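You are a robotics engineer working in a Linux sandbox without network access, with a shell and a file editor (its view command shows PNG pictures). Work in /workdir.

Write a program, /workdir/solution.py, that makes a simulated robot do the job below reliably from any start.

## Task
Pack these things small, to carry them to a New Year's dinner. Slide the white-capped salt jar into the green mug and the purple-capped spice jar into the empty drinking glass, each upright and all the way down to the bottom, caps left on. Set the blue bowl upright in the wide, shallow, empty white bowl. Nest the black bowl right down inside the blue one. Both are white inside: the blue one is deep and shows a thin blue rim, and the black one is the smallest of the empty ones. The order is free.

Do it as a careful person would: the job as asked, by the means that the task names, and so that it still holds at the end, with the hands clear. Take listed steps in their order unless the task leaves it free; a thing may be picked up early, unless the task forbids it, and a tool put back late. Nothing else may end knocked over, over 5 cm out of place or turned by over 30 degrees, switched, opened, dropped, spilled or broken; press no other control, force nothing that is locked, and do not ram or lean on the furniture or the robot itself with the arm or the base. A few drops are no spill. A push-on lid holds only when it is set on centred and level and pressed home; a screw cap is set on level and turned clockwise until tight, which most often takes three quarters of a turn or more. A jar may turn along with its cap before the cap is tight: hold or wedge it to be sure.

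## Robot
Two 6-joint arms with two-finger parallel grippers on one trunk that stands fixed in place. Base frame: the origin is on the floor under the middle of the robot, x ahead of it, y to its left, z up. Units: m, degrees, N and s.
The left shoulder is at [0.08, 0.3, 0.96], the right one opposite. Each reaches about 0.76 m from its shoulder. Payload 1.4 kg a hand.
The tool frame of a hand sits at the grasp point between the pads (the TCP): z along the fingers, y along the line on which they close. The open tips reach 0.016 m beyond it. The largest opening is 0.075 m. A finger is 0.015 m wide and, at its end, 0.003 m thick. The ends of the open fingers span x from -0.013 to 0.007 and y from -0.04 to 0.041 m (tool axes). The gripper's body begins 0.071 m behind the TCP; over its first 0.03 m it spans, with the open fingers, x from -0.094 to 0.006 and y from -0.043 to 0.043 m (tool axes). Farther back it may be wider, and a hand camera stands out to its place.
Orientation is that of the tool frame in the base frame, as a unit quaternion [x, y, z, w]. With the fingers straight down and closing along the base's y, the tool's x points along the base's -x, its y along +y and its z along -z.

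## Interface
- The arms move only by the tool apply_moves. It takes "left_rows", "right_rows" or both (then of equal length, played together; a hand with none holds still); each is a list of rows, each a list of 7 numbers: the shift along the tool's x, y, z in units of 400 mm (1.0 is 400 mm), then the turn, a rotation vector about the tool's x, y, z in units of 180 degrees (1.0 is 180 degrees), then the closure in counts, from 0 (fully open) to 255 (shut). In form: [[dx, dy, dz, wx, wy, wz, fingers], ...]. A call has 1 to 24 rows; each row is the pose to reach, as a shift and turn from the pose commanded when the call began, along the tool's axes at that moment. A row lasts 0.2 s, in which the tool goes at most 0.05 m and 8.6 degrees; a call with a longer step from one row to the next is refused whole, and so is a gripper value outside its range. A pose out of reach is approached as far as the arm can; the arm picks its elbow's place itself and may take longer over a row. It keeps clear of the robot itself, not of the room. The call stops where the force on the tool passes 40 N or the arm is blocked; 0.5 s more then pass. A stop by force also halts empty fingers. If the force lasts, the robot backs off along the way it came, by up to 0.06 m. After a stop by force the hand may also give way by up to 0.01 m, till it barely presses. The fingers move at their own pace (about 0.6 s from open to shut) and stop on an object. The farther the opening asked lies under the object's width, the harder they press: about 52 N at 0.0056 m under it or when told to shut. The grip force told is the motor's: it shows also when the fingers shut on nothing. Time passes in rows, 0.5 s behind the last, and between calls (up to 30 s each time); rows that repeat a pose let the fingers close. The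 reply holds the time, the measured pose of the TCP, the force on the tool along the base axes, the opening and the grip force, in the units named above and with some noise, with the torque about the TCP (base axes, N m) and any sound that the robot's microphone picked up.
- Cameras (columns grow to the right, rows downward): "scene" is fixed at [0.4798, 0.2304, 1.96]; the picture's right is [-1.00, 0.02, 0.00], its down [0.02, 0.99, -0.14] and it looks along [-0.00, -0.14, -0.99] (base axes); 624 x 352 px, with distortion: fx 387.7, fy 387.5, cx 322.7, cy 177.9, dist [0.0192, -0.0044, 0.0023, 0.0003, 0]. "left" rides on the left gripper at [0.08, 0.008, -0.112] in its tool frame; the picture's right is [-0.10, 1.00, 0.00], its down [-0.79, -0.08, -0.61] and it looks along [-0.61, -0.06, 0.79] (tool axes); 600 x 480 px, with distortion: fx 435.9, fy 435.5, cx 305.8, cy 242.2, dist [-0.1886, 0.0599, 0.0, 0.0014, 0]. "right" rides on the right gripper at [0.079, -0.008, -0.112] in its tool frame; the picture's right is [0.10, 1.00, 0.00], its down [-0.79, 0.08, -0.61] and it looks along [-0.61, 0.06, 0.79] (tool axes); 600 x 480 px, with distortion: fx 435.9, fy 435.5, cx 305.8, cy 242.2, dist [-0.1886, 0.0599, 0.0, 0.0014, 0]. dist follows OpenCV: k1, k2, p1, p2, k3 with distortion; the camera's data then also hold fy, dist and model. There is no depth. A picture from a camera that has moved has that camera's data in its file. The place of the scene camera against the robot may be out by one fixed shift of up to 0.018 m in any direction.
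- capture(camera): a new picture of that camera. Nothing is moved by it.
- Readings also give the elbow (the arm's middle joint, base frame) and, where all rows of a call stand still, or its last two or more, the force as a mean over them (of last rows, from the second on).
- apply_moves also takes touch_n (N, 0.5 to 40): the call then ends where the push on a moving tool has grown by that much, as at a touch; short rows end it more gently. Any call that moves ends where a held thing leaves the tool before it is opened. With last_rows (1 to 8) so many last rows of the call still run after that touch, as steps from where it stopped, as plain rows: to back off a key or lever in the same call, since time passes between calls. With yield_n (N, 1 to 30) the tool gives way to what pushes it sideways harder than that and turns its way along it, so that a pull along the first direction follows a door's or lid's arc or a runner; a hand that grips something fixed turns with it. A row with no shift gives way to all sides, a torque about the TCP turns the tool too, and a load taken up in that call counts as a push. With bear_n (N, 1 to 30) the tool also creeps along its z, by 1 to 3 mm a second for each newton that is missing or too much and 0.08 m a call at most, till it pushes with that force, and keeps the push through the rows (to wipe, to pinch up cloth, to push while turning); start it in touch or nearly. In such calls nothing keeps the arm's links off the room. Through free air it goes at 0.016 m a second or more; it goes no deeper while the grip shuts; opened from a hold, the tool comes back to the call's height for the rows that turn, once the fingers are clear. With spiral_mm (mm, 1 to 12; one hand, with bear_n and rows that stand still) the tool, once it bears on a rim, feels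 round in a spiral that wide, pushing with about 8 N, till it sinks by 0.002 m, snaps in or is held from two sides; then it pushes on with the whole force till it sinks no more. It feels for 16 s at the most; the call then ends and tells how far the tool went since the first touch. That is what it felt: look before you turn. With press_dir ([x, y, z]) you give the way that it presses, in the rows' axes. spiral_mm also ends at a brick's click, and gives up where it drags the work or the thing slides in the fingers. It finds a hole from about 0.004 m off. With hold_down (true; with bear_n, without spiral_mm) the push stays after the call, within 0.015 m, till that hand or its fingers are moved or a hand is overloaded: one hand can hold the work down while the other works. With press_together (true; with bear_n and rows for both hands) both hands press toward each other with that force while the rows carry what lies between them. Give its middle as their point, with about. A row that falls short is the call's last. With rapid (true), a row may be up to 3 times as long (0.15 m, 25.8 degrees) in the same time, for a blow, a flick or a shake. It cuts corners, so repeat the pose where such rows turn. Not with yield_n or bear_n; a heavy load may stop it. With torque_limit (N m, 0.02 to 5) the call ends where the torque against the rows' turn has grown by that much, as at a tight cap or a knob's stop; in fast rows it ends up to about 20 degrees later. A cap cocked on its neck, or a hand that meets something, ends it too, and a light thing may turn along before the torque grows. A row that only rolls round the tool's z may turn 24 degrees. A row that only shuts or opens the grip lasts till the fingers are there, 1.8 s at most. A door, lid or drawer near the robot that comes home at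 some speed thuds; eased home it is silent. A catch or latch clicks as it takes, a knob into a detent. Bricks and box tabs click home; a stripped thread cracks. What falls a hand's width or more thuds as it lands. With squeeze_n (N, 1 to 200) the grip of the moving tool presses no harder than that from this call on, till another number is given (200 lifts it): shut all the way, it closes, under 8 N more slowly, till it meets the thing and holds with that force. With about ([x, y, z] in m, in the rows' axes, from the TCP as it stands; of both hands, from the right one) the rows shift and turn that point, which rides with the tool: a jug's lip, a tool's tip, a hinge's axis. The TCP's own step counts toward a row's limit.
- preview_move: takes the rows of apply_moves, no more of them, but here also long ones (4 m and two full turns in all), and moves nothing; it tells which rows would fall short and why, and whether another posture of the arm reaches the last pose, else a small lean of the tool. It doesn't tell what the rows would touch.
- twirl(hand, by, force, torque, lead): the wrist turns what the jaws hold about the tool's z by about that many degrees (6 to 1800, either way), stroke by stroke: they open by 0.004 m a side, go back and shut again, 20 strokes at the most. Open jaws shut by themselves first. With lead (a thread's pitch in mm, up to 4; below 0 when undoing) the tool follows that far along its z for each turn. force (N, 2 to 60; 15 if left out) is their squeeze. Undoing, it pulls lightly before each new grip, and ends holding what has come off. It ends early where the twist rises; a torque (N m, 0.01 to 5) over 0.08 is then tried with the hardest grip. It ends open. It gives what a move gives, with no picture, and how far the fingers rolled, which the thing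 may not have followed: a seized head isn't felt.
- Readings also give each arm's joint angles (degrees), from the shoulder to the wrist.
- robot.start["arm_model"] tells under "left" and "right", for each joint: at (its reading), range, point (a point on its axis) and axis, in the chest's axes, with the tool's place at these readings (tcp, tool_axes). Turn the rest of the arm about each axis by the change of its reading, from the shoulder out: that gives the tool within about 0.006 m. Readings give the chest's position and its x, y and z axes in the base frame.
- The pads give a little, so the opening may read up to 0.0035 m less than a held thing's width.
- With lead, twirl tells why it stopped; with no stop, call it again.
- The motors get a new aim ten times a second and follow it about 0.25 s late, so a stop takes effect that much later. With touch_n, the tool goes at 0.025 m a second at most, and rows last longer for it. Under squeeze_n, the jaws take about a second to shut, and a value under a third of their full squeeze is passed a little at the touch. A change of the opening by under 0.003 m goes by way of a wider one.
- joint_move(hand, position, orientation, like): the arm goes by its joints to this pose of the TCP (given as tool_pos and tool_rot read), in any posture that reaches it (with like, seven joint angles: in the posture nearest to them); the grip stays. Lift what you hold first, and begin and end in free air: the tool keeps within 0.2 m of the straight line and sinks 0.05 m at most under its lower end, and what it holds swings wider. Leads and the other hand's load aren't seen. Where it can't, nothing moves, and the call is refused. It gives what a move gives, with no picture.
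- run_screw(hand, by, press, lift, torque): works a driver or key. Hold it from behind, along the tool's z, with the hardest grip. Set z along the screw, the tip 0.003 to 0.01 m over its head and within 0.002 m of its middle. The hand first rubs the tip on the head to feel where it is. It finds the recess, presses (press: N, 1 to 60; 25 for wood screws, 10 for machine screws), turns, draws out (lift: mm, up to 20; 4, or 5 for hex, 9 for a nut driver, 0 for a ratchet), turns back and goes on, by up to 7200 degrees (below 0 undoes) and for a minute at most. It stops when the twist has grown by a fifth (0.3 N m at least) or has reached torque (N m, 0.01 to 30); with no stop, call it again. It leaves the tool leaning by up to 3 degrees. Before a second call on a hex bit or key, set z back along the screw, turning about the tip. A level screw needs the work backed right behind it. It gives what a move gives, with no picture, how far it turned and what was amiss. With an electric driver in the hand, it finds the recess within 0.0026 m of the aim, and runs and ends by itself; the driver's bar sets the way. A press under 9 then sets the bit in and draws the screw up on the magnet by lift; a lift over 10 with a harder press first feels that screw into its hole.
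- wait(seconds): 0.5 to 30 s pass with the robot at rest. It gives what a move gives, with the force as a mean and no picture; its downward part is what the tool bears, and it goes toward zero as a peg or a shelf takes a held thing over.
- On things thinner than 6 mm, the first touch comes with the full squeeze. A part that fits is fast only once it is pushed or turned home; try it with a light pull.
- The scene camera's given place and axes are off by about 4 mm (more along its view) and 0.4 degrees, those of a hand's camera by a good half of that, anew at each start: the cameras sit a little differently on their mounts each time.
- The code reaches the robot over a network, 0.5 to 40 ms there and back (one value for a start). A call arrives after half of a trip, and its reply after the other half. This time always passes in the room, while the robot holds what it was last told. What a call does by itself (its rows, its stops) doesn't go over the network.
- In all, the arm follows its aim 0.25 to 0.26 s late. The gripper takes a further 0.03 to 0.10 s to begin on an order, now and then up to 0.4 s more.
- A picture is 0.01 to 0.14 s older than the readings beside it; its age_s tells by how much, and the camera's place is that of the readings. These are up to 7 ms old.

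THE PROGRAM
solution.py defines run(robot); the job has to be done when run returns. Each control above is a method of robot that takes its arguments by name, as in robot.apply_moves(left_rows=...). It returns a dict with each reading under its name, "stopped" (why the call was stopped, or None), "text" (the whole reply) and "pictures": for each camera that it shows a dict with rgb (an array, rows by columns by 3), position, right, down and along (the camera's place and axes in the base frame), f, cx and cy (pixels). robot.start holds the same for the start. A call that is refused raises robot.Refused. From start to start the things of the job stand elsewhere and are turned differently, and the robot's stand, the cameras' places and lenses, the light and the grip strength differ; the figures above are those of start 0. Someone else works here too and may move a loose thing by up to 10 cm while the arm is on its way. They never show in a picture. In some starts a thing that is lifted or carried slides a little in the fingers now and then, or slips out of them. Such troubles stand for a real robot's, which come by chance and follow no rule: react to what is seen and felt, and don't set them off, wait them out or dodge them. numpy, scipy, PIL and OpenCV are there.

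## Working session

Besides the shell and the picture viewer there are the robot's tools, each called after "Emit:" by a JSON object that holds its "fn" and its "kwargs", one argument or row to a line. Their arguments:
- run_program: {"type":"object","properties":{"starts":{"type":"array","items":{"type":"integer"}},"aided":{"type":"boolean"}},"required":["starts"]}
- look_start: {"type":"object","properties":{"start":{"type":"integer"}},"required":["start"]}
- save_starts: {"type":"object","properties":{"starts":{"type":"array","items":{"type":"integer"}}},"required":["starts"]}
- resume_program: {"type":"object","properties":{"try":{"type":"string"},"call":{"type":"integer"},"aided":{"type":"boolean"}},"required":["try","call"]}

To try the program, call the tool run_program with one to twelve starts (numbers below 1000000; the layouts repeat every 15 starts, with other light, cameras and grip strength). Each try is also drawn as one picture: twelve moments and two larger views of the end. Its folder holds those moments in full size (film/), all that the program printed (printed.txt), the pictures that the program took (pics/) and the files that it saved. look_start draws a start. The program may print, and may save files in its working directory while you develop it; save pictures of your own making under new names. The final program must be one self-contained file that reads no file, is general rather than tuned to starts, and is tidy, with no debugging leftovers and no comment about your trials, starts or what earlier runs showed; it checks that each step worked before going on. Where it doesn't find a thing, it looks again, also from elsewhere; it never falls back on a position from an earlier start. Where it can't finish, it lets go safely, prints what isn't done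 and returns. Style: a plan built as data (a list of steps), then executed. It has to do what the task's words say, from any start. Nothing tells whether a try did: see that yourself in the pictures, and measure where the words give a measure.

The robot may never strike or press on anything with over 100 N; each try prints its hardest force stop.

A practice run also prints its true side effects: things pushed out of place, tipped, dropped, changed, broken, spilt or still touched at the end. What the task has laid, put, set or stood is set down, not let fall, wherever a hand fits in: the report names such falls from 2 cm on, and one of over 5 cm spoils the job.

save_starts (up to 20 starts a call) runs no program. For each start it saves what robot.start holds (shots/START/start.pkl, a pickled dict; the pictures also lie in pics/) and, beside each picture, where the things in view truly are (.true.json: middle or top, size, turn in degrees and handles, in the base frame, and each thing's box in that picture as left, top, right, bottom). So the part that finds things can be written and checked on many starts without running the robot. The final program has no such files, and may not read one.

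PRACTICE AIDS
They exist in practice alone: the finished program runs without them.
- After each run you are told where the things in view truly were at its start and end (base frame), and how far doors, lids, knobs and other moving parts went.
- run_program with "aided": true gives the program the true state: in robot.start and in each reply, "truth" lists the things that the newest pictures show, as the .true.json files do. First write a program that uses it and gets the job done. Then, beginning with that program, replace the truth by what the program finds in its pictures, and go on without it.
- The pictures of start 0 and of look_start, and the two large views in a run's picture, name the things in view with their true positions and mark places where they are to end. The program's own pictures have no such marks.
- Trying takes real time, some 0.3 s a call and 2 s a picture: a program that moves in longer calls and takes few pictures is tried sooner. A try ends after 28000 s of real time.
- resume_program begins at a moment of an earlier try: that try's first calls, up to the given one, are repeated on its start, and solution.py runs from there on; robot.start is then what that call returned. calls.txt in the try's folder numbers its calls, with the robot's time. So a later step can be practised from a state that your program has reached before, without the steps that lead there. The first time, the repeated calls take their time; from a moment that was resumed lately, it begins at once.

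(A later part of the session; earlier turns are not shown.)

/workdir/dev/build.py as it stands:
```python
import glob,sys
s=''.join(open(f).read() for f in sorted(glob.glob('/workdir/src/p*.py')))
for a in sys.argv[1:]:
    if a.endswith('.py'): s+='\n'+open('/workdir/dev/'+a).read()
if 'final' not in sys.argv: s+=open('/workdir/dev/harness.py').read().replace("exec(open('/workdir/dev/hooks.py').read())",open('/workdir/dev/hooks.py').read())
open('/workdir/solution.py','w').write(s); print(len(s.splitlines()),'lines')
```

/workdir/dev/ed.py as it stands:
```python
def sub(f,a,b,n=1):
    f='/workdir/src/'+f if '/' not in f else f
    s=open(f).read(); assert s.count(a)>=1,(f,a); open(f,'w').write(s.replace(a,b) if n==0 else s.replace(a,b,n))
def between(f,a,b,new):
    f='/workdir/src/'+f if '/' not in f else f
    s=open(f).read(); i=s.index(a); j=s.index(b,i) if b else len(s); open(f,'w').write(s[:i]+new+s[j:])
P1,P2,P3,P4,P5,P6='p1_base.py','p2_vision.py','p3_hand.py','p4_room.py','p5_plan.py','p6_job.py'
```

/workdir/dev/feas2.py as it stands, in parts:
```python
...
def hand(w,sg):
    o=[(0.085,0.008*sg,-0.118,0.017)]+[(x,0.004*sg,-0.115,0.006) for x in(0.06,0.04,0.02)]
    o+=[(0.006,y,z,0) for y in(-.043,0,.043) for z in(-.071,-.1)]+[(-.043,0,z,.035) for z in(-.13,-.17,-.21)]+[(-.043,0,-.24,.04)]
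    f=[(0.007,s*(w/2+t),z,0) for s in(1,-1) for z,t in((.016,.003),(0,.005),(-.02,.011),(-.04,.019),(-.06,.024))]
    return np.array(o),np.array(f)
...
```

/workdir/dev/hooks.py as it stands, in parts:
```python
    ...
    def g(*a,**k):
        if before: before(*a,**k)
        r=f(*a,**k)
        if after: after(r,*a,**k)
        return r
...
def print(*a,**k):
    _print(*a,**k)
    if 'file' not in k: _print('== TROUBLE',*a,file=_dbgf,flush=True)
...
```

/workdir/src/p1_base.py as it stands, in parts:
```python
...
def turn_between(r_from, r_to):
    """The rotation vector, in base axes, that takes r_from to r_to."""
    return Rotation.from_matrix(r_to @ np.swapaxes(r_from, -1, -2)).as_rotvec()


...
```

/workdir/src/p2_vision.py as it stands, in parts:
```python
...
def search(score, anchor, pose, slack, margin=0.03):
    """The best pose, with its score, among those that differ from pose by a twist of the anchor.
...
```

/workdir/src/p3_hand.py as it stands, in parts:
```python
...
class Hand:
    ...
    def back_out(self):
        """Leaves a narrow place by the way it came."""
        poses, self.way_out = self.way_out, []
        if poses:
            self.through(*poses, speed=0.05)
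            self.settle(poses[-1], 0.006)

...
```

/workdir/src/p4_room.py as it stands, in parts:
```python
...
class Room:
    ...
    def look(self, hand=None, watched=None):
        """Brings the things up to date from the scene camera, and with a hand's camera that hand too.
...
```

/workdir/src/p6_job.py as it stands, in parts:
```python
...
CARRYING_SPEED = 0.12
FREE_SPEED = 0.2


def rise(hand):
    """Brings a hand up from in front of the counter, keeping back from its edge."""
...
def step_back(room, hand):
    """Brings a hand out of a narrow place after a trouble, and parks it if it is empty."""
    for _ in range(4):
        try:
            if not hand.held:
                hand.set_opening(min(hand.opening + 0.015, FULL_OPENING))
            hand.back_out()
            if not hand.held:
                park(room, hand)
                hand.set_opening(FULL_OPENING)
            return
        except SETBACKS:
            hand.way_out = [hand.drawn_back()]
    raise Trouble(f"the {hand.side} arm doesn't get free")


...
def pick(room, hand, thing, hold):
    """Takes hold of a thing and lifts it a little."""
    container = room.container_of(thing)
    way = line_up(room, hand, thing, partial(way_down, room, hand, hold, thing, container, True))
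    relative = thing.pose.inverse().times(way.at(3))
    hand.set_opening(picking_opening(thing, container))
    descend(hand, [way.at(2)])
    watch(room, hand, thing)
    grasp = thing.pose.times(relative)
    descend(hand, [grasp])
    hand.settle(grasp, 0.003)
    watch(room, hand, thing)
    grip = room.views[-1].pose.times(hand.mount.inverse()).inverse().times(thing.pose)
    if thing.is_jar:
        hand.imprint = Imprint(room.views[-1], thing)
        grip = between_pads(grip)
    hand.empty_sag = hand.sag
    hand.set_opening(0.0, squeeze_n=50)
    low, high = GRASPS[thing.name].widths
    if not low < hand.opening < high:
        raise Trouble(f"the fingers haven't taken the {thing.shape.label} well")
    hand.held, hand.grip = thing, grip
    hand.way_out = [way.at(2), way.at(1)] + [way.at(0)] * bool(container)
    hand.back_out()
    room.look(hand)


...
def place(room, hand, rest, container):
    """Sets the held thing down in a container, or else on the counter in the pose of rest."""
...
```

```bash
cd /workdir; grep -n "MOVE black" runs/034_start176/debug.txt; awk '/MOVE black/{f=1} f' runs/034_start176/debug.txt | grep -v "^       [a-z]*[0-9]*/" | cut -c1-230 | head -130
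```

```text
278:MOVE black ('left', 'merit', 25, 'pitch', 9, 'blue', array([0.49, 0.19, 0.94]), array([0., 0., 1.]))
339:MOVE black ('left', 'merit', 24, 'pitch', 9, 'blue', array([0.49, 0.19, 0.94]), array([0., 0., 1.]))
MOVE black ('left', 'merit', 25, 'pitch', 9, 'blue', array([0.49, 0.19, 0.94]), array([0., 0., 1.]))
== pick 
  #192 l n8 t273 d[ -33.31 -147.25  155.4 ] p[ 410.4  461.7 1107.1] F[-2.0, 0.5, 0.0] w74.6 g0.1   
LOOK   hand [ 0.3 -0.5 -2. ] 
  #195 l n5 t275 d[ -2.97 -86.67  61.04] p[ 486.4  407.  1059.4] F[-5.1, 0.9, -1.5] w74.6 g0.1   
    settled [-0.3 -0.8  3. ] [-0.7 -1.  -0.1] sag [ 0.5  0.6 -0.9  1.1 -0.7 -0.1]
LOOK   hand [-0.  -0.1  0.1] 
  #198 l n2 t276 d[0. 0. 0.] p[ 486.4  406.8 1059.4] F[-2.7, 0.1, -0.5] w74.6 g0.1   
  #199 l n5 t277 d[13.87 -2.28 11.28] p[ 488.5  409.5 1039.8] F[3.4, -0.6, 1.7] w74.6 g0.0   
       miss [-2.4 -2.9 -0.4] [-0.   0.3  0.2] sag [ 0.5  0.2 -0.5  1.1 -0.7 -0.5]
  #200 l n5 t279 d[15.59 -5.38 10.83] p[ 488.3  407.7 1018. ] F[3.4, 1.4, 1.6] w74.6 g0.1   
       miss [-2.3 -1.5  1.3] [-0.4 -0.1  0. ] sag [ 0.4 -0.3 -0.2  1.1 -0.7 -0.9]
LOOK   hand [ 0.1 -0.4 -0.7] 
  #203 l n5 t281 d[15.2  -0.98 11.22] p[ 486.9  409.1 1000.6] F[5.2, -0.3, 1.1] w74.6 g0.0   
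       miss [-1.1 -2.1 -2. ] [-0.1  0.5 -0.2] sag [ 0.4 -0.3 -0.2  1.1 -0.7 -0.9]
  #204 l n3 t282 d[ 5.14 -3.55  1.1 ] p[486.9 407.4 998.4] F[1.2, -0.4, 0.8] w74.6 g0.1   
       miss [-1.  -0.4  0.2] [0.4 0.3 0.2] sag [ 0.2 -0.3 -0.2  1.4 -0.7 -0.9]
    settled [-1.  -0.4  0.2] [0.4 0.3 0.2] sag [ 0.2 -0.3 -0.2  1.4 -0.7 -0.9]
LOOK   hand [-0.  -1.1  0.4] 
  #207 l n2 t284 d[0. 0. 0.] p[ 486.2  411.1 1004.9] F[-0.8, -0.7, 2.6] w3.6 g49.9 {'squeeze_n': 50}  
  #208 l n7 t286 d[-32.24   1.72 -26.35] p[ 481.3  401.8 1028.6] F[-3.9, 0.3, -4.3] w2.6 g49.9   
       miss [ 5.4  6.  12. ] [ 1.9 -2.2  0.3] sag [ 0.2 -0.7 -0.8  0.7  0.  -0.4]
  #209 l n4 t287 d[-12.56   8.49  -3.39] p[ 481.6  405.3 1031. ] F[-1.9, -0.2, -4.0] w2.6 g50.4   
       miss [5.  2.5 9.6] [ 1.5 -1.9 -0.2] sag [ 0.2 -1.2 -1.1 -0.7  0.8  0.3]
  #210 l n3 t288 d[-10.9    1.05  -3.28] p[ 484.5  405.4 1035.5] F[2.2, 1.4, -3.6] w2.6 g50.2   
       miss [1.8 2.3 5.4] [ 0.7 -1.  -0.1] sag [ 0.2 -1.6 -1.2 -1.4  1.   0.8]
  #211 l n3 t289 d[-5.15  4.97 -1.76] p[ 485.4  408.3 1038.4] F[0.4, -0.3, -4.7] w2.6 g50.5   
       miss [ 0.7 -0.6  2.7] [ 0.3 -0.5 -0.1] sag [ 0.2 -1.9 -1.2 -1.6  1.2  0.9]
    settled [ 0.7 -0.6  2.7] [ 0.3 -0.5 -0.1] sag [ 0.2 -1.9 -1.2 -1.6  1.2  0.9]
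LOOK   hand [-0.6 -0.8 -1.3] grip [ 19.8 -25.2  15.8] [ 10.3  -1.2 -10.7] score 0.73 
== place 
    route foot z [ 11.  15.  21.  46.  92. 116. 116. 116. 116. 118.] tilt [14. 11.  6.  1.  0.  0.  0.  0.  0.  0.]
  #214 l n12 t292 d[ -57.69 -154.91 -115.08] p[ 500.7  290.6 1103.9] F[1.2, -1.0, 1.7] w0.0 g38.5  stopped in row 9 (left hand): the held thing left the tool; the commanded pose is now the measured one 
== TROUBLE left arm: the black bowl has slipped out
  #215 l n2 t293 d[0. 0. 0.] p[ 500.7  291.  1103.7] F[0.6, -0.7, 1.1] w14.9 g0.0   
  #216 l n7 t295 d[-20.26  14.63 -35.88] p[ 486.1  290.8 1132.3] F[-3.3, 1.9, -4.1] w14.9 g0.0   
       miss [-0.1  0.   6.2] [-0.3 -1.3 -0. ] sag [ 0.  -0.7  0.   0.   0.  -0. ]
  #217 l n3 t296 d[-3.31  2.15 -3.  ] p[ 484.5  291.1 1140.2] F[2.5, -0.9, 2.8] w14.9 g0.0   
       miss [ 1.1 -0.2 -1.4] [0.2 0.1 0. ] sag [ 0.  -0.7  0.  -0.2  0.  -0. ]
    settled [ 1.1 -0.2 -1.4] [0.2 0.1 0. ] sag [ 0.  -0.7  0.  -0.2  0.  -0. ]
  #218 l n12 t299 d[ 189.4   169.39 -213.22] p[ 207.4  470.6 1178.9] F[1.8, -0.2, -0.7] w14.9 g0.0   
  #219 l n2 t300 d[0. 0. 0.] p[ 206.5  470.1 1179. ] F[1.2, -1.7, -0.4] w74.9 g0.0   
  #220 l n2 t301 d[0. 0. 0.] p[ 206.5  470.1 1179. ] F[1.2, -1.8, -0.4] w74.9 g0.0   
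  #221 l n2 t302 d[0. 0. 0.] p[ 206.5  470.1 1179. ] F[1.4, -0.8, -0.1] w74.9 g0.0   
LOOK  UNSEEN {'black'} 
== seek black
  #224 l n8 t305 d[  35.23 -209.62   73.24] p[ 375.8  349.6 1104. ] F[0.6, 0.5, 3.2] w74.9 g0.1   
  #225 l n2 t306 d[0. 0. 0.] p[ 375.8  349.6 1103.9] F[-0.3, -0.3, 1.6] w74.9 g0.0   
LOOK  UNSEEN {'black'} hand [0.4 1.3 2. ] 
EXAMINED 
   foot black  (array([505.5, 334.4, 933.1]), 'tilt', 31.7, 'in', None, ['88/116', '154/208'])
  #228 l n2 t313 d[0. 0. 0.] p[ 375.8  349.6 1103.2] F[-0.7, 0.9, 1.3] w74.9 g0.1   
  #229 l n8 t315 d[  49.48  145.27 -161.5 ] p[ 210.9  472.3 1176.3] F[1.6, -0.8, -1.3] w74.9 g0.1   
  #230 l n2 t316 d[0. 0. 0.] p[ 210.7  472.3 1176.2] F[1.6, -0.1, -1.5] w74.9 g0.1   
MOVE black ('left', 'merit', 24, 'pitch', 9, 'blue', array([0.49, 0.19, 0.94]), array([0., 0., 1.]))
== pick 
  #231 l n11 t319 d[   1.68 -133.65  107.38] p[ 358.3  435.3 1106.7] F[-2.6, -5.0, -5.8] w74.9 g0.1   
LOOK   hand [ 1.1  2.4 -0.3] 
  #234 l n7 t321 d[-34.56 -20.04  97.43] p[ 440.3  379.7 1070.5] F[-3.6, -4.9, -1.6] w74.9 g0.1   
    settled [ 1.  -1.   0.7] [ 0.5 -0.4 -0.2] sag [ 0.1 -0.2 -0.1 -0.2 -1.3 -0. ]
LOOK   hand [ 1.3  1.5 -0.3] 
  #237 l n2 t322 d[0. 0. 0.] p[ 440.2  379.7 1070.5] F[-2.7, -3.0, -1.7] w74.9 g0.1   
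  #238 l n4 t324 d[ 9.16 -6.73  9.56] p[ 440.4  371.  1057.3] F[2.0, 5.5, 1.9] w74.9 g0.0   
       miss [-0.6 -0.2  1.7] [ 0.4 -0.   0.1] sag [ 0.1 -0.6 -0.1 -0.3 -1.  -0.4]
  #239 l n4 t325 d[ 7.39 -5.03  9.71] p[ 438.9  361.5 1049.2] F[2.6, 5.2, 1.0] w74.9 g0.0   
       miss [ 0.4  0.4 -1.6] [0.5 0.4 0.3] sag [-0.1 -0.8  0.2 -1.2 -0.3 -1.3]
  #240 l n4 t326 d[ 9.88 -3.4  11.02] p[ 438.2  353.1 1036.6] F[1.3, 3.9, 1.8] w74.9 g0.2   
       miss [ 0.8 -0.1 -0.3] [ 0.1 -0.2 -0. ] sag [-0.1 -0.9  0.3 -1.6 -0.3 -1.4]
LOOK   hand [ 1.2 -0.7 -0.4] 
  #243 l n5 t328 d[14.35 -4.72 13.69] p[ 436.8  343.1 1019.4] F[2.9, 5.5, 1.8] w74.9 g0.0   
       miss [ 0.5 -0.2 -0.5] [-0.1  0.2 -0. ] sag [-0.2 -0.9  0.3 -1.6 -0.3 -1.5]
    settled [ 0.5 -0.2 -0.5] [-0.1  0.2 -0. ] sag [-0.2 -0.9  0.3 -1.6 -0.3 -1.5]
LOOK   hand [ 0.5 -0.2 -0.3] 
  #246 l n2 t330 d[0. 0. 0.] p[ 438.6  344.3 1019.5] F[0.4, 1.4, -0.2] w5.3 g50.2 {'squeeze_n': 50}  
  #247 l n7 t332 d[-26.24  11.11 -30.06] p[ 431.7  365.3 1041.1] F[-3.9, -6.0, -6.4] w4.6 g50.0   
       miss [ 6.7  0.5 13.1] [ 0.7 -4.4 -0.7] sag [-0.2 -0.9 -0.8 -2.1 -2.  -0.3]
  #248 l n4 t333 d[-16.5    1.12  -2.48] p[ 437.6  368.2 1048.4] F[0.8, -0.7, -4.4] w4.6 g50.4   
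       miss [ 0.9 -2.4  6.3] [-0.7 -1.8 -0.1] sag [-0.2 -1.8 -0.8 -3.1 -3.5 -0.3]
  #249 l n3 t334 d[-6.46 -2.75 -0.32] p[ 439.1  366.4 1055.3] F[4.0, 5.2, -0.8] w4.6 g50.5   
       miss [-0.9 -0.8 -0.4] [-0.   0.  -0.1] sag [-0.2 -2.  -0.5 -3.1 -3.5 -0.3]
    settled [-0.9 -0.8 -0.4] [-0.   0.  -0.1] sag [-0.2 -2.  -0.5 -3.1 -3.5 -0.3]
LOOK   hand [-0.2 -0.  -1.1] grip [  8.1 -10.2   4.4] [ 5.  -0.3 -5.1] score 0.74 
== place 
    route foot z [ 49.  81. 107. 117. 117. 117. 117. 117. 117.] tilt [37. 26. 12.  0.  0.  0.  0.  0.  0.]
  #252 l n11 t337 d[-88.59 -83.24  93.87] p[ 450.9  278.5 1135.4] F[-3.4, -0.6, -4.4] w0.0 g34.9  stopped in row 9 (left hand): the held thing left the tool; the commanded pose is now the measured one crash
== TROUBLE left arm: the black bowl has slipped out
  #253 l n2 t338 d[0. 0. 0.] p[ 450.9  278.8 1135.4] F[-1.9, -0.8, -2.0] w14.9 g0.1   
  #254 l n6 t340 d[-22.02   2.02 -28.76] p[ 437.7  277.7 1169.4] F[1.0, 0.6, 0.7] w14.9 g0.0   
       miss [-1.8  1.8  1. ] [0.1 0.2 0.3] sag [ 0.3  0.  -0.3  0.6  0.   0.1]
    settled [-1.8  1.8  1. ] [0.1 0.2 0.3] sag [ 0.3  0.  -0.3  0.6  0.   0.1]
  #255 l n16 t344 d[ 157.04  -48.24 -252.98] p[ 204.   469.4 1177.3] F[2.9, -0.3, 4.6] w14.9 g0.1   
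  #256 l n2 t345 d[0. 0. 0.] p[ 203.   469.3 1175.5] F[-0.4, -0.4, -1.2] w74.6 g0.0   
  #257 l n2 t346 d[0. 0. 0.] p[ 203.   469.3 1175.6] F[0.0, -1.0, -0.6] w74.6 g0.1   
  #258 l n2 t347 d[0. 0. 0.] p[ 203.   469.3 1175.6] F[0.2, 0.5, -1.5] w74.6 g0.1   
LOOK  UNSEEN {'black'} 
== seek black
  #261 l n9 t350 d[  55.32 -238.8    45.04] p[ 372.1  302.7 1106.8] F[0.2, 1.7, 1.5] w74.6 g0.0   
  #262 l n2 t350 d[0. 0. 0.] p[ 372.1  302.7 1106.8] F[-0.1, 0.5, 1.6] w74.6 g0.1   
LOOK  UNSEEN {'black'} hand [-1.5 -0.1  1.5] 
EXAMINED 
   foot black UNSEEN (array([524.3, 310.8, 914. ]), 'tilt', 0.0, 'in', None, ['4/94', '5/187'])
  #265 l n2 t356 d[0. 0. 0.] p[ 372.1  302.6 1106.4] F[-0.4, 0.2, 1.3] w74.6 g0.1   
  #266 l n9 t358 d[  63.74  173.93 -164.08] p[ 209.6  469.7 1174.8] F[2.7, -2.1, -4.2] w74.6 g0.0   
  #267 l n2 t359 d[0. 0. 0.] p[ 209.1  470.2 1174.9] F[1.3, -1.0, -2.6] w74.6 g0.2   
  #268 l n11 t362 d[  48.27 -313.5    26.09] p[ 420.9  242.6 1123.7] F[-3.9, 2.2, -5.3] w74.6 g0.1   
  #269 l n2 t363 d[0. 0. 0.] p[ 420.9  242.6 1123.9] F[-1.4, 1.2, -1.3] w74.6 g0.0   
LOOK  UNSEEN {'black'} hand [-0.2 -1.   1.2] 
EXAMINED 
   foot black UNSEEN (array([524.3, 310.8, 914. ]), 'tilt', 0.0, 'in', None, ['4/95', '3/180'])
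  #272 l n2 t369 d[0. 0. 0.] p[ 420.9  242.4 1123.9] F[-1.7, 1.4, -1.8] w74.6 g0.1   
  #273 l n11 t372 d[ 14.33 307.22 -87.38] p[ 206.4  470.4 1173.2] F[1.4, 0.0, 1.2] w74.6 g0.1   
  #274 l n2 t372 d[0. 0. 0.] p[ 206.3  470.5 1173.2] F[1.6, 0.0, 2.2] w74.6 g0.0   
  #275 l n13 t376 d[  -3.51 -222.67   88.47] p[ 415.8  368.5 1121.6] F[0.8, 0.4, -0.6] w74.6 g0.1   
  #276 l n2 t376 d[0. 0. 0.] p[ 415.9  368.  1121.5] F[-3.5, -1.2, -2.6] w74.6 g0.0   
LOOK  UNSEEN {'black'} hand [-0.4  0.9  0.5] 
EXAMINED 
   foot black UNSEEN (array([524.3, 310.8, 914. ]), 'tilt', 0.0, 'in', None, ['4/94', '6/195'])
  #279 l n2 t382 d[0. 0. 0.] p[ 415.8  367.9 1121.6] F[-1.8, -0.8, -3.2] w74.6 g0.0   
  #280 l n13 t385 d[ 168.2    -4.6  -170.29] p[ 207.6  471.8 1173.1] F[0.3, 0.1, 3.5] w74.6 g0.0   
  #281 l n2 t386 d[0. 0. 0.] p[ 207.5  471.8 1173.1] F[0.5, 1.3, 2.7] w74.6 g0.0   
  #282 l n17 t390 d[ 128.42 -475.87  -50.2 ] p[ 460.9   54.5 1106.3] F[-3.5, 3.9, -4.3] w74.6 g0.0   
  #283 l n2 t391 d[0. 0. 0.] p[ 460.8   54.4 1106.3] F[-2.4, 2.8, -4.4] w74.6 g0.0   
LOOK  UNSEEN {'black'} hand [ 0.1 -0.2  0. ] 
EXAMINED 
   foot black UNSEEN (array([524.3, 310.8, 914. ]), 'tilt', 0.0, 'in', None, ['4/94', '0/0'])
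  #286 l n2 t396 d[0. 0. 0.] p[ 460.9   54.1 1106.5] F[-2.6, 3.2, -3.1] w74.6 g0.0   
  #287 l n16 t400 d[ 255.72  248.67 -341.26] p[ 210.3  472.5 1172.6] F[1.5, 0.3, 3.5] w74.6 g0.1   
  #288 l n2 t401 d[0. 0. 0.] p[ 210.3  472.4 1172.6] F[0.4, 0.2, 3.0] w74.6 g0.1   
  #289 r n15 t404 d[ 99.56 443.3  -18.16] p[ 471.2  -68.4 1089.3] F[-8.5, -3.5, -6.4] w74.9 g0.0   
  #290 r n2 t405 d[0. 0. 0.] p[ 470.5  -67.5 1089.6] F[-4.1, -2.9, -2.3] w74.9 g0.1   
```

View /workdir/runs/034_start176/film.png

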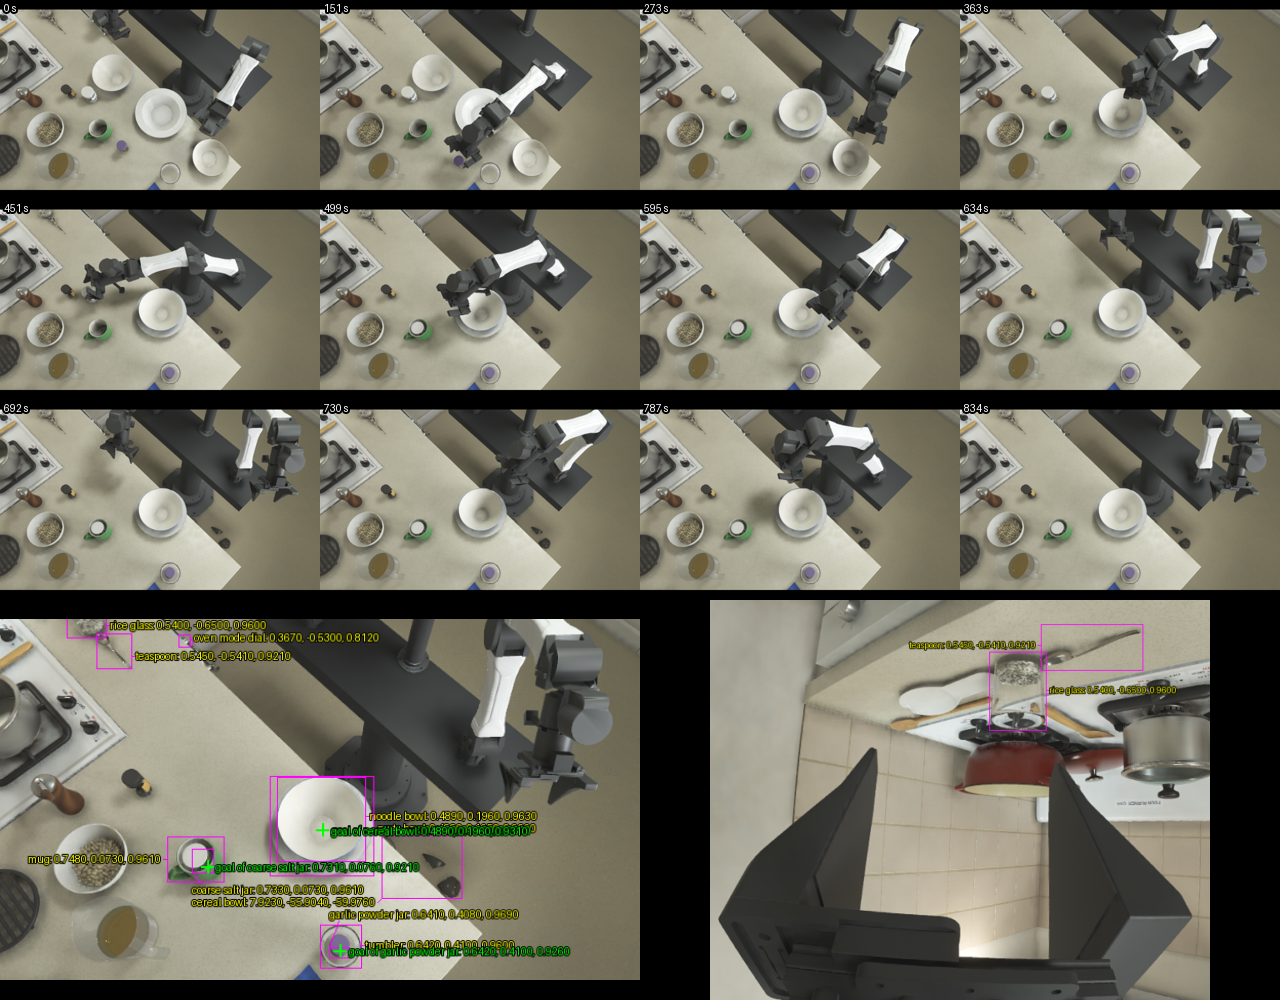

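```bash
cd /workdir && cat > dev/t_slip.py <<'E'
import re,glob,sys
rows=[]
for f in sorted(glob.glob('runs/0[1-9][0-9]_*/debug.txt')):
    run=f.split('/')[1]
    if run<'011': continue
    T=open(f).read().split('\nMOVE ')[1:]
    for t in T:
        name=t.split()[0]
        m=re.search(r"w([\d.]+) g([\d.]+) \{'squeeze_n': 50",t)
        if not m: continue
        pre=t[:m.start()]; post=t[m.end():]
        z=re.findall(r' p\[\s*(\S+)\s+(\S+)\s+(\S+?)\s*\]',pre)
        end=min([post.index(k) for k in('== let_go','== TROUBLE left arm: the','== TROUBLE right arm: the','== DROP') if k in post] or [len(post)]); seg=post[:end]; how=post[end:end+60].split('\n')[0]
        ws=re.findall(r' w([\d.]+) g',seg); g=re.findall(r'grip \[(.*?)\] \[(.*?)\] score (\S+)',seg)
        ang=[round(sum(float(x)**2 for x in a[1].split())**.5) for a in g]
        last=[l for l in seg.split('\n') if l.startswith('  #')][-1:] or ['']
        rows.append((name,run,t.split('\n')[0][:52],m.group(1),m.group(2),round(float(z[-1][2])-float(z[-2][2]),1),ws[:1],ws[-2:],ang,'SLIP '+' '.join(last[0].split()[1:3])+' '+(re.search(r'row \d+',last[0]) or [''])[0] if 'slipped' in how else 'DROP' if 'DROP' in how else ''))
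for name in sys.argv[1:]:
    R=[r for r in rows if r[0]==name]; print(name,len(R),'slips',sum('SLIP' in r[-1] for r in R))
    if name=='black' or len(sys.argv)==2:
        for r in R: print('  ',r[1],re.sub(r"[(',]|merit|pitch",'',r[2])[6:20],*r[3:])
E
python3 dev/t_slip.py black blue salt spice
```

```text
black 69 slips 5
   011_start15 left  25  46.0 4.9 51.7 5.1 ['4.6'] ['74.6', '74.6'] [8] 
   011_start18 left  25  46.0 5.0 56.3 1.2 ['4.3'] ['4.5', '4.5'] [8, 0, 0] 
   011_start20 left  25  46.0 5.4 50.8 1.7 ['4.8'] ['4.8', '4.8'] [8, 0, 0] 
   011_start21 left  25  46.0 3.2 52.0 8.3 ['3.2'] ['3.2', '3.2'] [7, 0, 0] 
   011_start22 left  25  46.0 4.4 51.5 2.8 ['4.1'] ['3.9', '3.9'] [6, 0, 0, 0] 
   011_start23 left  25  46.0 3.2 47.1 7.7 ['3.2'] ['75.0', '75.0'] [8] 
   011_start23 left  25  46.0 8.8 41.5 -4.0 ['74.8'] ['74.8', '74.8'] [] 
   011_start23 left  25  46.0 3.6 46.7 3.8 ['3.2'] ['3.2', '3.2'] [8, 0, 7, 4, 5, 4] 
   011_start24 left  23  46.0 5.1 51.2 1.7 ['4.4'] ['3.5', '3.5'] [7, 2, 1] 
   011_start25 left  23  46.0 4.4 49.4 5.3 ['4.1'] ['3.7', '3.7'] [8, 0, 2, 0] 
   012_start15 left  15  46.0 5.3 51.9 1.1 ['4.8'] ['4.8', '4.8'] [8] DROP
   012_start16 left  23  46.0 4.6 56.3 6.7 ['4.4'] ['4.2', '4.0'] [8] DROP
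   012_start17 right  10  46. 4.6 54.7 3.7 ['4.4'] ['4.4', '4.4'] [7] DROP
   012_start21 left  13  46.0 4.0 52.4 3.4 ['3.6'] ['3.6', '3.6'] [7] DROP
   016_start14 left  23  9 bl 4.3 50.0 3.8 ['4.0'] ['4.0', '4.0'] [9, 0, 0] 
   016_start15 left  25  9 bl 5.3 52.6 3.1 ['4.8'] ['4.6', '4.6'] [8, 0, 1] 
   016_start2 left  23  9 bl 4.7 54.9 3.7 ['4.3'] ['4.3', '4.3'] [10, 2, 0] 
   016_start25 left  23  9 bl 4.8 52.0 5.2 ['4.4'] ['3.7', '3.7'] [9, 0, 1] 
   017_start14 left  23  9 bl 5.0 50.6 1.0 ['4.7'] ['4.7', '4.7'] [7, 0, 0] 
   017_start29 left  23  9 bl 5.6 49.9 -0.4 ['4.8'] ['4.8', '4.8'] [8, 0, 0] 
   018_start16 left  25  9 bl 4.6 55.7 3.3 ['4.2'] ['3.8', '3.6'] [9] DROP
   018_start16 left  25  9 bl 5.1 53.8 1.8 ['4.6'] ['4.6', '4.6'] [8, 0, 0, 0] 
   018_start17 left  23  9 bl 4.2 55.3 4.1 ['3.7'] ['3.7', '4.0'] [9] DROP
   018_start17 left  23  9 bl 5.1 55.3 3.1 ['4.4'] ['4.6', '4.4'] [8, 0, 0] 
   018_start44 left  25  9 bl 5.5 50.4 1.0 ['4.7'] ['4.7', '4.7'] [8] DROP
   018_start44 left  24  9 bl 3.4 49.6 4.8 ['3.4'] ['3.4', '3.4'] [8, 1, 0] 
   019_start30 left  25  9 bl 5.3 52.0 4.6 ['4.8'] ['4.8', '4.8'] [8, 0, 0] 
   019_start33 left  25  9 bl 5.3 53.5 -0.8 ['4.7'] ['4.7', '4.7'] [8, 0, 0] 
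   019_start35 left  25  9 bl 5.4 51.2 -0.2 ['3.2'] ['3.2', '3.2'] [13, 2, 1] 
   019_start36 left  25  9 bl 3.3 52.2 9.0 ['3.1'] ['3.1', '3.1'] [8, 0, 0] 
   019_start37 left  25  9 bl 4.0 50.9 4.8 ['3.8'] ['3.8', '3.8'] [6, 0, 0] 
   019_start38 left  25  9 bl 3.1 53.9 7.8 ['3.1'] ['3.1', '3.1'] [8, 0, 0] 
   019_start39 left  23  9 bl 4.4 50.5 4.9 ['4.1'] ['4.1', '4.1'] [9, 0, 0] 
   019_start40 left  23  9 bl 4.8 56.2 4.0 ['4.3'] ['4.3', '4.3'] [8, 0, 0] 
   019_start41 left  25  9 bl 5.3 50.4 0.9 ['4.6'] ['4.4', '4.4'] [8, 1, 0, 0] 
   020_start45 left  25  9 bl 5.3 52.2 2.5 ['4.6'] ['4.6', '4.6'] [8, 0, 0] 
   020_start46 left  25  9 bl 4.8 54.4 0.0 ['4.2'] ['4.2', '4.2'] [8, 0, 0] 
   020_start47 left  23  9 bl 4.3 54.9 3.6 ['4.1'] ['3.0', '3.0'] [8, 0, 1] 
   020_start52 left  25  9 bl 4.6 50.7 2.3 ['4.3'] ['4.2', '4.2'] [7, 0, 0] 
   021_start102 left  23  9 bl 4.5 50.3 4.1 ['3.9'] ['3.9', '3.9'] [9, 0, 0, 0] 
   021_start103 left  25  9 bl 5.3 53.9 3.9 ['4.6'] ['4.6', '4.6'] [8, 0, 0, 0] 
   021_start104 left  23  9 bl 5.6 50.5 -0.6 ['5.0'] ['5.0', '5.0'] [7, 0, 0, 0] 
   021_start105 left  25  9 bl 5.6 51.6 1.1 ['5.0'] ['4.6', '4.6'] [8, 0, 2] 
   021_start106 left  25  9 bl 4.8 46.9 2.1 ['4.5'] ['4.5', '4.5'] [8, 0, 0] 
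   021_start107 left  23  9 bl 4.3 54.8 2.7 ['4.1'] ['4.1', '4.1'] [10, 1, 0] 
   021_start108 left  25  9 bl 5.4 56.0 -1.3 ['4.8'] ['4.8', '4.8'] [7, 0, 1, 0, 0] 
   021_start110 left  25  9 bl 5.0 50.6 0.5 ['2.7'] ['2.5', '0.0'] [13] SLIP l n12 row 9
   021_start110 left  24  9 bl 3.8 51.1 3.7 ['3.6'] ['2.7', '2.7'] [8, 1, 1, 0] 
   021_start111 left  25  9 bl 3.2 52.7 6.2 ['3.2'] ['3.2', '3.2'] [8, 0, 0] 
   022_start112 left  25  9 bl 4.7 50.9 0.1 ['4.3'] ['4.3', '4.3'] [7, 0, 0] 
   022_start113 left  25  9 bl 3.4 50.1 5.5 ['3.4'] ['3.4', '0.0'] [7] SLIP l n13 row 9
   022_start113 left  25  9 bl 5.7 51.2 0.3 ['4.7'] ['4.7', '4.7'] [8, 0, 0] 
   022_start114 left  23  9 bl 4.3 51.1 2.9 ['4.0'] ['4.0', '4.0'] [8, 0, 0] 
   022_start115 left  23  9 bl 4.9 48.3 3.2 ['4.3'] ['4.3', '4.3'] [8, 0, 0] 
   022_start116 left  25  9 bl 4.6 50.1 2.4 ['4.4'] ['3.5', '3.5'] [7, 0, 1] 
   022_start117 left  23  9 bl 3.8 50.4 3.9 ['3.5'] ['3.5', '3.5'] [9, 0, 1] 
   022_start118 left  25  9 bl 5.1 53.4 3.6 ['4.6'] ['4.6', '4.6'] [7, 1, 0] 
   022_start119 left  24  9 bl 5.3 50.2 0.7 ['4.6'] ['4.6', '4.6'] [7, 0, 0] 
   022_start134 left  25  9 bl 5.6 49.9 0.9 ['4.4'] ['4.4', '4.4'] [5, 4, 0] 
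   022_start149 left  23  9 bl 5.1 50.1 1.8 ['4.4'] ['3.3', '3.3'] [8, 2, 0] 
   024_start155 left  25  9 bl 5.0 51.0 1.8 ['4.6'] ['4.6', '4.6'] [8, 0, 0, 0] 
   034_start170 left  25  9 bl 5.3 50.5 1.8 ['4.6'] ['4.6', '4.6'] [8, 0, 0] 
   034_start171 left  25  9 bl 3.2 52.4 5.4 ['3.2'] ['3.2', '3.2'] [8, 0, 0] 
   034_start172 left  25  9 bl 3.2 50.5 8.5 ['3.2'] ['3.2', '0.0'] [8] SLIP l n14 row 14
   034_start172 left  24  9 bl 4.2 50.7 6.1 ['4.2'] ['4.2', '4.2'] [9, 0, 0] 
   034_start176 left  25  9 bl 3.6 49.9 6.5 ['2.6'] ['2.6', '0.0'] [15] SLIP l n12 row 9
   034_start176 left  24  9 bl 5.3 50.2 0.1 ['4.6'] ['4.6', '0.0'] [7] SLIP l n11 row 9
   034_start185 left  25  9 bl 5.5 50.9 1.6 ['4.7'] ['4.7', '4.7'] [8, 0, 0] 
   034_start186 left  25  9 bl 3.2 51.1 6.2 ['3.2'] ['3.2', '3.2'] [8, 0, 0, 0] 
blue 76 slips 0
salt 101 slips 5
spice 69 slips 4
```

```bash
cd /workdir && for n in salt spice blue; do python3 dev/t_slip.py $n | awk '{ $2="";$3="";$4=""; print }' | grep -E "SLIP|slips|\[([5-9]|[1-9][0-9])[],]" | head -$([ $n = blue ] && echo 30 || echo 40); done
```

```text
016_start15    mu 51.2 52.1 -0.7 ['51.2'] ['51.2', '51.2'] [5, 0, 0]
018_start17    m 51.7 54.5 0.0 ['51.7'] ['51.7', '0.0'] [] SLIP r n5 row 5
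020_start47    m 51.6 54.8 0.1 ['51.6'] ['51.6', '0.0'] [] SLIP r n5 row 5
021_start110    mug 51.5 50.9 0.4 ['51.5'] ['51.5', '0.0'] [] SLIP l n4 row 4
021_start110    No 51.4 51.3 -0.2 ['0.0'] ['0.0'] [] SLIP r n5 row 5
022_start113    No 51.2 45.1 0.5 ['36.4'] ['36.4'] [] SLIP r n6
019_start33    g 37.8 49.9 -2.1 ['0.0'] ['0.0'] [] SLIP l n7 row 7
022_start149    gl 37.6 49.6 -1.2 ['37.6'] ['37.6', '0.0'] [0] SLIP l n8 row 8
031_start155    g 37.6 51.0 0.4 ['37.6'] ['37.6', '37.6'] [5, 0, 0]
034_start172    g 37.8 51.4 0.7 ['37.8'] ['37.8', '0.0'] [2] SLIP l n10
034_start176    g 38.0 49.5 -0.2 ['38.0'] ['38.0', '0.0'] [2] SLIP l n11 row 11
011_start15    12.4 51.8 -1.0 ['12.1'] ['12.6', '12.6'] [7, 5, 0, 0]
011_start18    11.6 46.4 1.8 ['11.3'] ['11.3', '11.3'] [9, 0, 1]
011_start21    11.5 51.9 -0.6 ['11.2'] ['11.2', '11.2'] [7, 0, 1, 0]
011_start23    12.0 44.3 1.3 ['12.0'] ['12.0', '12.0'] [5, 0, 2, 1]
011_start25    11.9 47.1 -2.9 ['11.9'] ['11.9', '11.9'] [7, 0, 0]
012_start15    10.7 52.1 3.0 ['10.5'] ['10.5', '10.5'] [6] DROP
012_start16    w 12.5 49.0 0.0 ['12.2'] ['12.2', '12.2'] [7] DROP
012_start17    12.3 55.1 2.4 ['13.9'] ['15.0', '15.0'] [35] DROP
012_start18    11.3 48.0 6.0 ['11.2'] ['11.3', '11.3'] [10] DROP
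012_start19    12.0 43.3 0.1 ['11.6'] ['11.6', '11.6'] [8] DROP
012_start21    11.9 52.2 0.2 ['11.5'] ['11.5', '11.5'] [7] DROP
016_start2    w 12.1 54.7 1.6 ['11.5'] ['10.5', '10.5'] [8, 0, 4, 0]
016_start25    w 11.9 45.1 -2.9 ['11.9'] ['11.9', '11.9'] [7, 0, 1]
018_start16    wh 12.0 45.0 2.8 ['11.8'] ['11.8', '11.8'] [8] DROP
018_start17    w 12.5 54.9 -0.5 ['12.1'] ['11.9', '12.1'] [8] DROP
018_start44    w 10.7 50.0 1.5 ['10.7'] ['10.7', '10.7'] [5] DROP
018_start44    w 12.5 50.0 -1.3 ['12.2'] ['12.0', '12.2'] [6, 1, 0]
019_start30    w 10.9 51.6 -0.1 ['10.9'] ['10.6', '10.6'] [7, 0, 0]
019_start33    w 11.6 47.8 3.8 ['11.0'] ['11.2', '11.2'] [9, 0, 6, 1, 0]
019_start36    wh 11.7 52.3 0.9 ['11.2'] ['10.8', '10.8'] [6, 0, 1]
019_start37    wh 11.6 50.9 3.3 ['11.2'] ['11.2', '11.2'] [8, 0, 1, 0]
019_start38    w 12.8 41.3 -1.6 ['12.3'] ['12.1', '12.1'] [7, 1, 0]
019_start39    w 12.9 50.8 -1.7 ['12.2'] ['12.2', '12.2'] [7, 0, 0, 0]
020_start46    w 12.3 41.4 -1.4 ['12.0'] ['12.3', '12.3'] [6, 0, 1, 0]
020_start47    w 11.9 55.0 2.3 ['11.6'] ['11.6', '11.6'] [8, 0, 1]
020_start52    wh 11.8 51.0 1.7 ['11.5'] ['11.6', '11.6'] [8, 0, 0]
021_start102    w 10.8 49.4 3.3 ['10.8'] ['10.8', '10.8'] [8, 1, 0, 0]
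021_start103    w 11.2 39.9 -0.4 ['10.9'] ['10.9', '10.9'] [9, 0, 0]
021_start105    w 11.4 51.8 2.0 ['11.0'] ['10.9', '10.9'] [9, 1, 0]
021_start106    wh 12.5 48.8 4.0 ['12.5'] ['12.5', '12.5'] [5, 1, 1, 0]
```

```bash
cd /workdir && python3 - <<'E'
exec(open('dev/ed.py').read())
sub(P6,'''FREE_SPEED = 0.2
''','''FREE_SPEED = 0.2
# How far a lifted thing may turn in the fingers and still be safe to carry.
MOST_DROOP = np.radians(12)
''')
sub(P6,'''    """Takes hold of a thing and lifts it a little."""''','''    """Takes hold of a thing and lifts it a little; puts it back if it has slid in the fingers."""''')
sub(P6,'''    hand.held, hand.grip = thing, grip
''','''    hand.held, hand.grip, before = thing, grip, copy(thing)
''')
sub(P6,'''    hand.back_out()
    room.look(hand)
''','''    hand.back_out()
    room.look(hand)
    if np.linalg.norm(turn_between(grip.R, hand.grip.R)) > MOST_DROOP and not before.has_fallen:
        print(f"the {thing.shape.label} has slid in the fingers")
        place(room, hand, before, container)
''')
E
grep -n "has_fallen" -A3 src/p2_vision.py | head -20
cat > dev/force_regrip.py <<'E'
_pick=pick; _tried=set()
def pick(room,hand,thing,hold):
    global MOST_DROOP
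    MOST_DROOP=np.radians(12) if thing.name in _tried else -1.0
    _tried.add(thing.name)
    _pick(room,hand,thing,hold)
E
python3 dev/build.py force_regrip.py
```

```text
107:    def has_fallen(self):
108-        return self.tilt > np.radians(5)
109-
110-    @property
2140 lines
```

Emit:
{"fn": "run_program", "kwargs": {
  "starts": [176,48,59],
  "aided": true
}}

```text
start 176: the program ran to its end; ended at 574 s after 423 calls; force stops 0; side effects: none; picture: runs/035_start176/film.png
truly, at the start (base frame, m): coarse salt jar middle [0.665, -0.09, 0.954], turned -90.0 degrees; mug middle [0.749, 0.073, 0.961], turned -11.0 degrees; garlic powder jar middle [0.708, 0.196, 0.957], turned 11.0 degrees; tumbler middle [0.642, 0.41, 0.96], turned -70.0 degrees; noodle bowl middle [0.523, -0.084, 0.956], turned -95.0 degrees; pasta bowl middle [0.488, 0.196, 0.936], turned 87.0 degrees; cereal bowl middle [0.479, 0.479, 0.948], turned -67.0 degrees; oven mode dial middle [0.367, -0.53, 0.812], turned to 0.0 degrees (shut 0.0, open 270.0); teaspoon middle [0.545, -0.541, 0.921], turned -90.0 degrees; top drawer middle [0.628, -0.149, 0.784], slid to 0.0 (shut 0.0, open 0.475); pan cupboard door middle [0.429, 0.341, 0.513], turned to 0.0 degrees (shut 0.0, open 108.0); rice glass middle [0.54, -0.65, 0.96], turned -90.0 degrees; rear left burner knob middle [0.719, -0.393, 0.925], turned to 0.0 degrees (shut 0.0, open 150.0); coarse salt cap middle [0.665, -0.09, 0.989], turned -90.0 degrees; second drawer middle [0.628, -0.149, 0.639], slid to 0.0 (shut 0.0, open 0.475); black pepper jar middle [0.725, -0.165, 0.957], turned -70.0 degrees
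truly, at the end (base frame, m): coarse salt jar middle [0.734, 0.072, 0.961], turned -52.0 degrees; mug middle [0.749, 0.072, 0.961], turned -9.0 degrees; garlic powder jar middle [0.64, 0.411, 0.969], turned 74.0 degrees; tumbler middle [0.641, 0.41, 0.96], turned -72.0 degrees; noodle bowl middle [0.491, 0.191, 0.963], turned -97.0 degrees; pasta bowl middle [0.488, 0.196, 0.936], turned 87.0 degrees; cereal bowl middle [0.493, 0.19, 0.972], turned -96.0 degrees; oven mode dial middle [0.367, -0.53, 0.812], turned to 0.0 degrees (shut 0.0, open 270.0); teaspoon middle [0.545, -0.541, 0.921], turned -90.0 degrees; rice glass middle [0.54, -0.65, 0.96], turned -90.0 degrees
truly, parts that move: oven mode dial turns from 0 (shut) to 270 (open) degrees: 0 at the start, 0 to 0 on the way, 0 at the end; top drawer slides from 0 (shut) to 475 (open) mm: 0 at the start, 0 to 0 on the way, 0 at the end; pan cupboard door turns from 0 (shut) to 108 (open) degrees: 0 at the start, 0 to 0 on the way, 0 at the end; rear left burner knob turns from 0 (shut) to 150 (open) degrees: 0 at the start, 0 to 0 on the way, 0 at the end; second drawer slides from 0 (shut) to 475 (open) mm: 0 at the start, 0 to 0 on the way, 0 at the end; pepper mill crank turns from 0 (shut) to 360 (open) degrees: 0 at the start, 0 to 0 on the way, 0 at the end; kitchen scale tare button slides from 0 (shut) to 2 (open) mm: -0 at the start, -0 to -0 on the way, -0 at the end; front left burner knob turns from 0 (shut) to 150 (open) degrees: 0 at the start, 0 to 0 on the way, 0 at the end
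the spice jar has slid in the fingers
the blue bowl has slid in the fingers
the black bowl isn't at its place
left arm: the salt jar has slipped out

start 48: the program ran to its end; ended at 641 s after 468 calls; force stops 0; side effects: none; picture: runs/035_start48/film.png
truly, at the start (base frame, m): coarse salt jar middle [0.665, -0.19, 0.954], turned -90.0 degrees; mug middle [0.73, -0.005, 0.961], turned -76.0 degrees; garlic powder jar middle [0.679, 0.193, 0.957], turned -59.0 degrees; tumbler middle [0.641, 0.331, 0.96], turned -35.0 degrees; noodle bowl middle [0.473, -0.288, 0.956], turned 177.0 degrees; pasta bowl middle [0.506, 0.062, 0.936], turned 99.0 degrees; cereal bowl middle [0.493, 0.305, 0.948], turned -178.0 degrees; top drawer middle [0.628, -0.249, 0.784], slid to 0.0 (shut 0.0, open 0.475); pan cupboard door middle [0.429, 0.241, 0.513], turned to 0.0 degrees (shut 0.0, open 108.0); garlic powder cap middle [0.679, 0.193, 0.995], turned -59.0 degrees; coarse salt cap middle [0.665, -0.19, 0.989], turned -90.0 degrees; second drawer middle [0.628, -0.249, 0.639], slid to 0.0 (shut 0.0, open 0.475); rear left burner knob middle [0.719, -0.493, 0.925], turned to 0.0 degrees (shut 0.0, open 150.0)
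truly, at the end (base frame, m): coarse salt jar middle [0.732, 0.013, 0.961], turned -69.0 degrees; mug middle [0.731, -0.006, 0.961], turned -75.0 degrees; garlic powder jar middle [0.641, 0.334, 0.969], turned -90.0 degrees; tumbler middle [0.641, 0.331, 0.96], turned -35.0 degrees; noodle bowl middle [0.504, 0.063, 0.963], turned -143.0 degrees; pasta bowl middle [0.506, 0.062, 0.936], turned 99.0 degrees; cereal bowl middle [0.505, 0.062, 0.972], turned 153.0 degrees
truly, parts that move: top drawer slides from 0 (shut) to 475 (open) mm: 0 at the start, 0 to 0 on the way, 0 at the end; pan cupboard door turns from 0 (shut) to 108 (open) degrees: 0 at the start, 0 to 0 on the way, 0 at the end; second drawer slides from 0 (shut) to 475 (open) mm: 0 at the start, 0 to 0 on the way, 0 at the end; rear left burner knob turns from 0 (shut) to 150 (open) degrees: 0 at the start, 0 to 0 on the way, 0 at the end; pepper mill crank turns from 0 (shut) to 360 (open) degrees: 0 at the start, 0 to 0 on the way, 0 at the end; kitchen scale tare button slides from 0 (shut) to 2 (open) mm: -0 at the start, -0 to -0 on the way, -0 at the end; oven mode dial turns from 0 (shut) to 270 (open) degrees: 0 at the start, 0 to 0 on the way, 0 at the end; front left burner knob turns from 0 (shut) to 150 (open) degrees: 0 at the start, 0 to 0 on the way, 0 at the end
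the spice jar has slid in the fingers
the blue bowl has slid in the fingers
the black bowl has slid in the fingers
the salt jar isn't at its place

start 59: the program ran to its end; ended at 745 s after 533 calls; force stops 0; side effects: none; picture: runs/035_start59/film.png
truly, at the start (base frame, m): coarse salt jar middle [0.715, -0.24, 0.954], turned -90.0 degrees; mug middle [0.779, -0.088, 0.961], turned 159.0 degrees; garlic powder jar middle [0.758, 0.042, 0.957], turned 146.0 degrees; tumbler middle [0.685, 0.19, 0.96], turned -153.0 degrees; noodle bowl middle [0.541, -0.241, 0.956], turned 76.0 degrees; pasta bowl middle [0.58, 0.01, 0.936], turned -90.0 degrees; cereal bowl middle [0.536, 0.362, 0.948], turned -73.0 degrees; top drawer middle [0.678, -0.299, 0.784], slid to 0.0 (shut 0.0, open 0.475); oven mode dial middle [0.417, -0.68, 0.812], turned to 0.0 degrees (shut 0.0, open 270.0); pan cupboard door middle [0.479, 0.191, 0.513], turned to 0.0 degrees (shut 0.0, open 108.0); coarse salt cap middle [0.715, -0.24, 0.989], turned -90.0 degrees; second drawer middle [0.678, -0.299, 0.639], slid to 0.0 (shut 0.0, open 0.475)
truly, at the end (base frame, m): coarse salt jar middle [0.799, -0.095, 0.961], turned -80.0 degrees; mug middle [0.779, -0.089, 0.961], turned 159.0 degrees; garlic powder jar middle [0.684, 0.188, 0.969], turned 171.0 degrees; tumbler middle [0.685, 0.19, 0.96], turned -154.0 degrees; noodle bowl middle [0.552, 0.015, 0.963], turned 104.0 degrees; pasta bowl middle [0.547, 0.02, 0.936], turned -91.0 degrees; cereal bowl middle [0.55, 0.017, 0.972], turned -139.0 degrees; oven mode dial middle [0.417, -0.68, 0.812], turned to 0.0 degrees (shut 0.0, open 270.0)
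truly, parts that move: top drawer slides from 0 (shut) to 475 (open) mm: 0 at the start, 0 to 0 on the way, 0 at the end; oven mode dial turns from 0 (shut) to 270 (open) degrees: 0 at the start, 0 to 0 on the way, 0 at the end; pan cupboard door turns from 0 (shut) to 108 (open) degrees: 0 at the start, 0 to 0 on the way, 0 at the end; second drawer slides from 0 (shut) to 475 (open) mm: 0 at the start, 0 to 0 on the way, 0 at the end; pepper mill crank turns from 0 (shut) to 360 (open) degrees: 0 at the start, 0 to 0 on the way, 0 at the end; rear left burner knob turns from 0 (shut) to 150 (open) degrees: 0 at the start, 0 to 0 on the way, 0 at the end; kitchen scale tare button slides from 0 (shut) to 2 (open) mm: -0 at the start, -0 to -0 on the way, -0 at the end; dial turns from 0 (shut) to 355 (open) degrees: 0 at the start, 0 to 0 on the way, 0 at the end
the spice jar has slid in the fingers
the blue bowl has slid in the fingers
the black bowl has slid in the fingers
the salt jar has slid in the fingers
```

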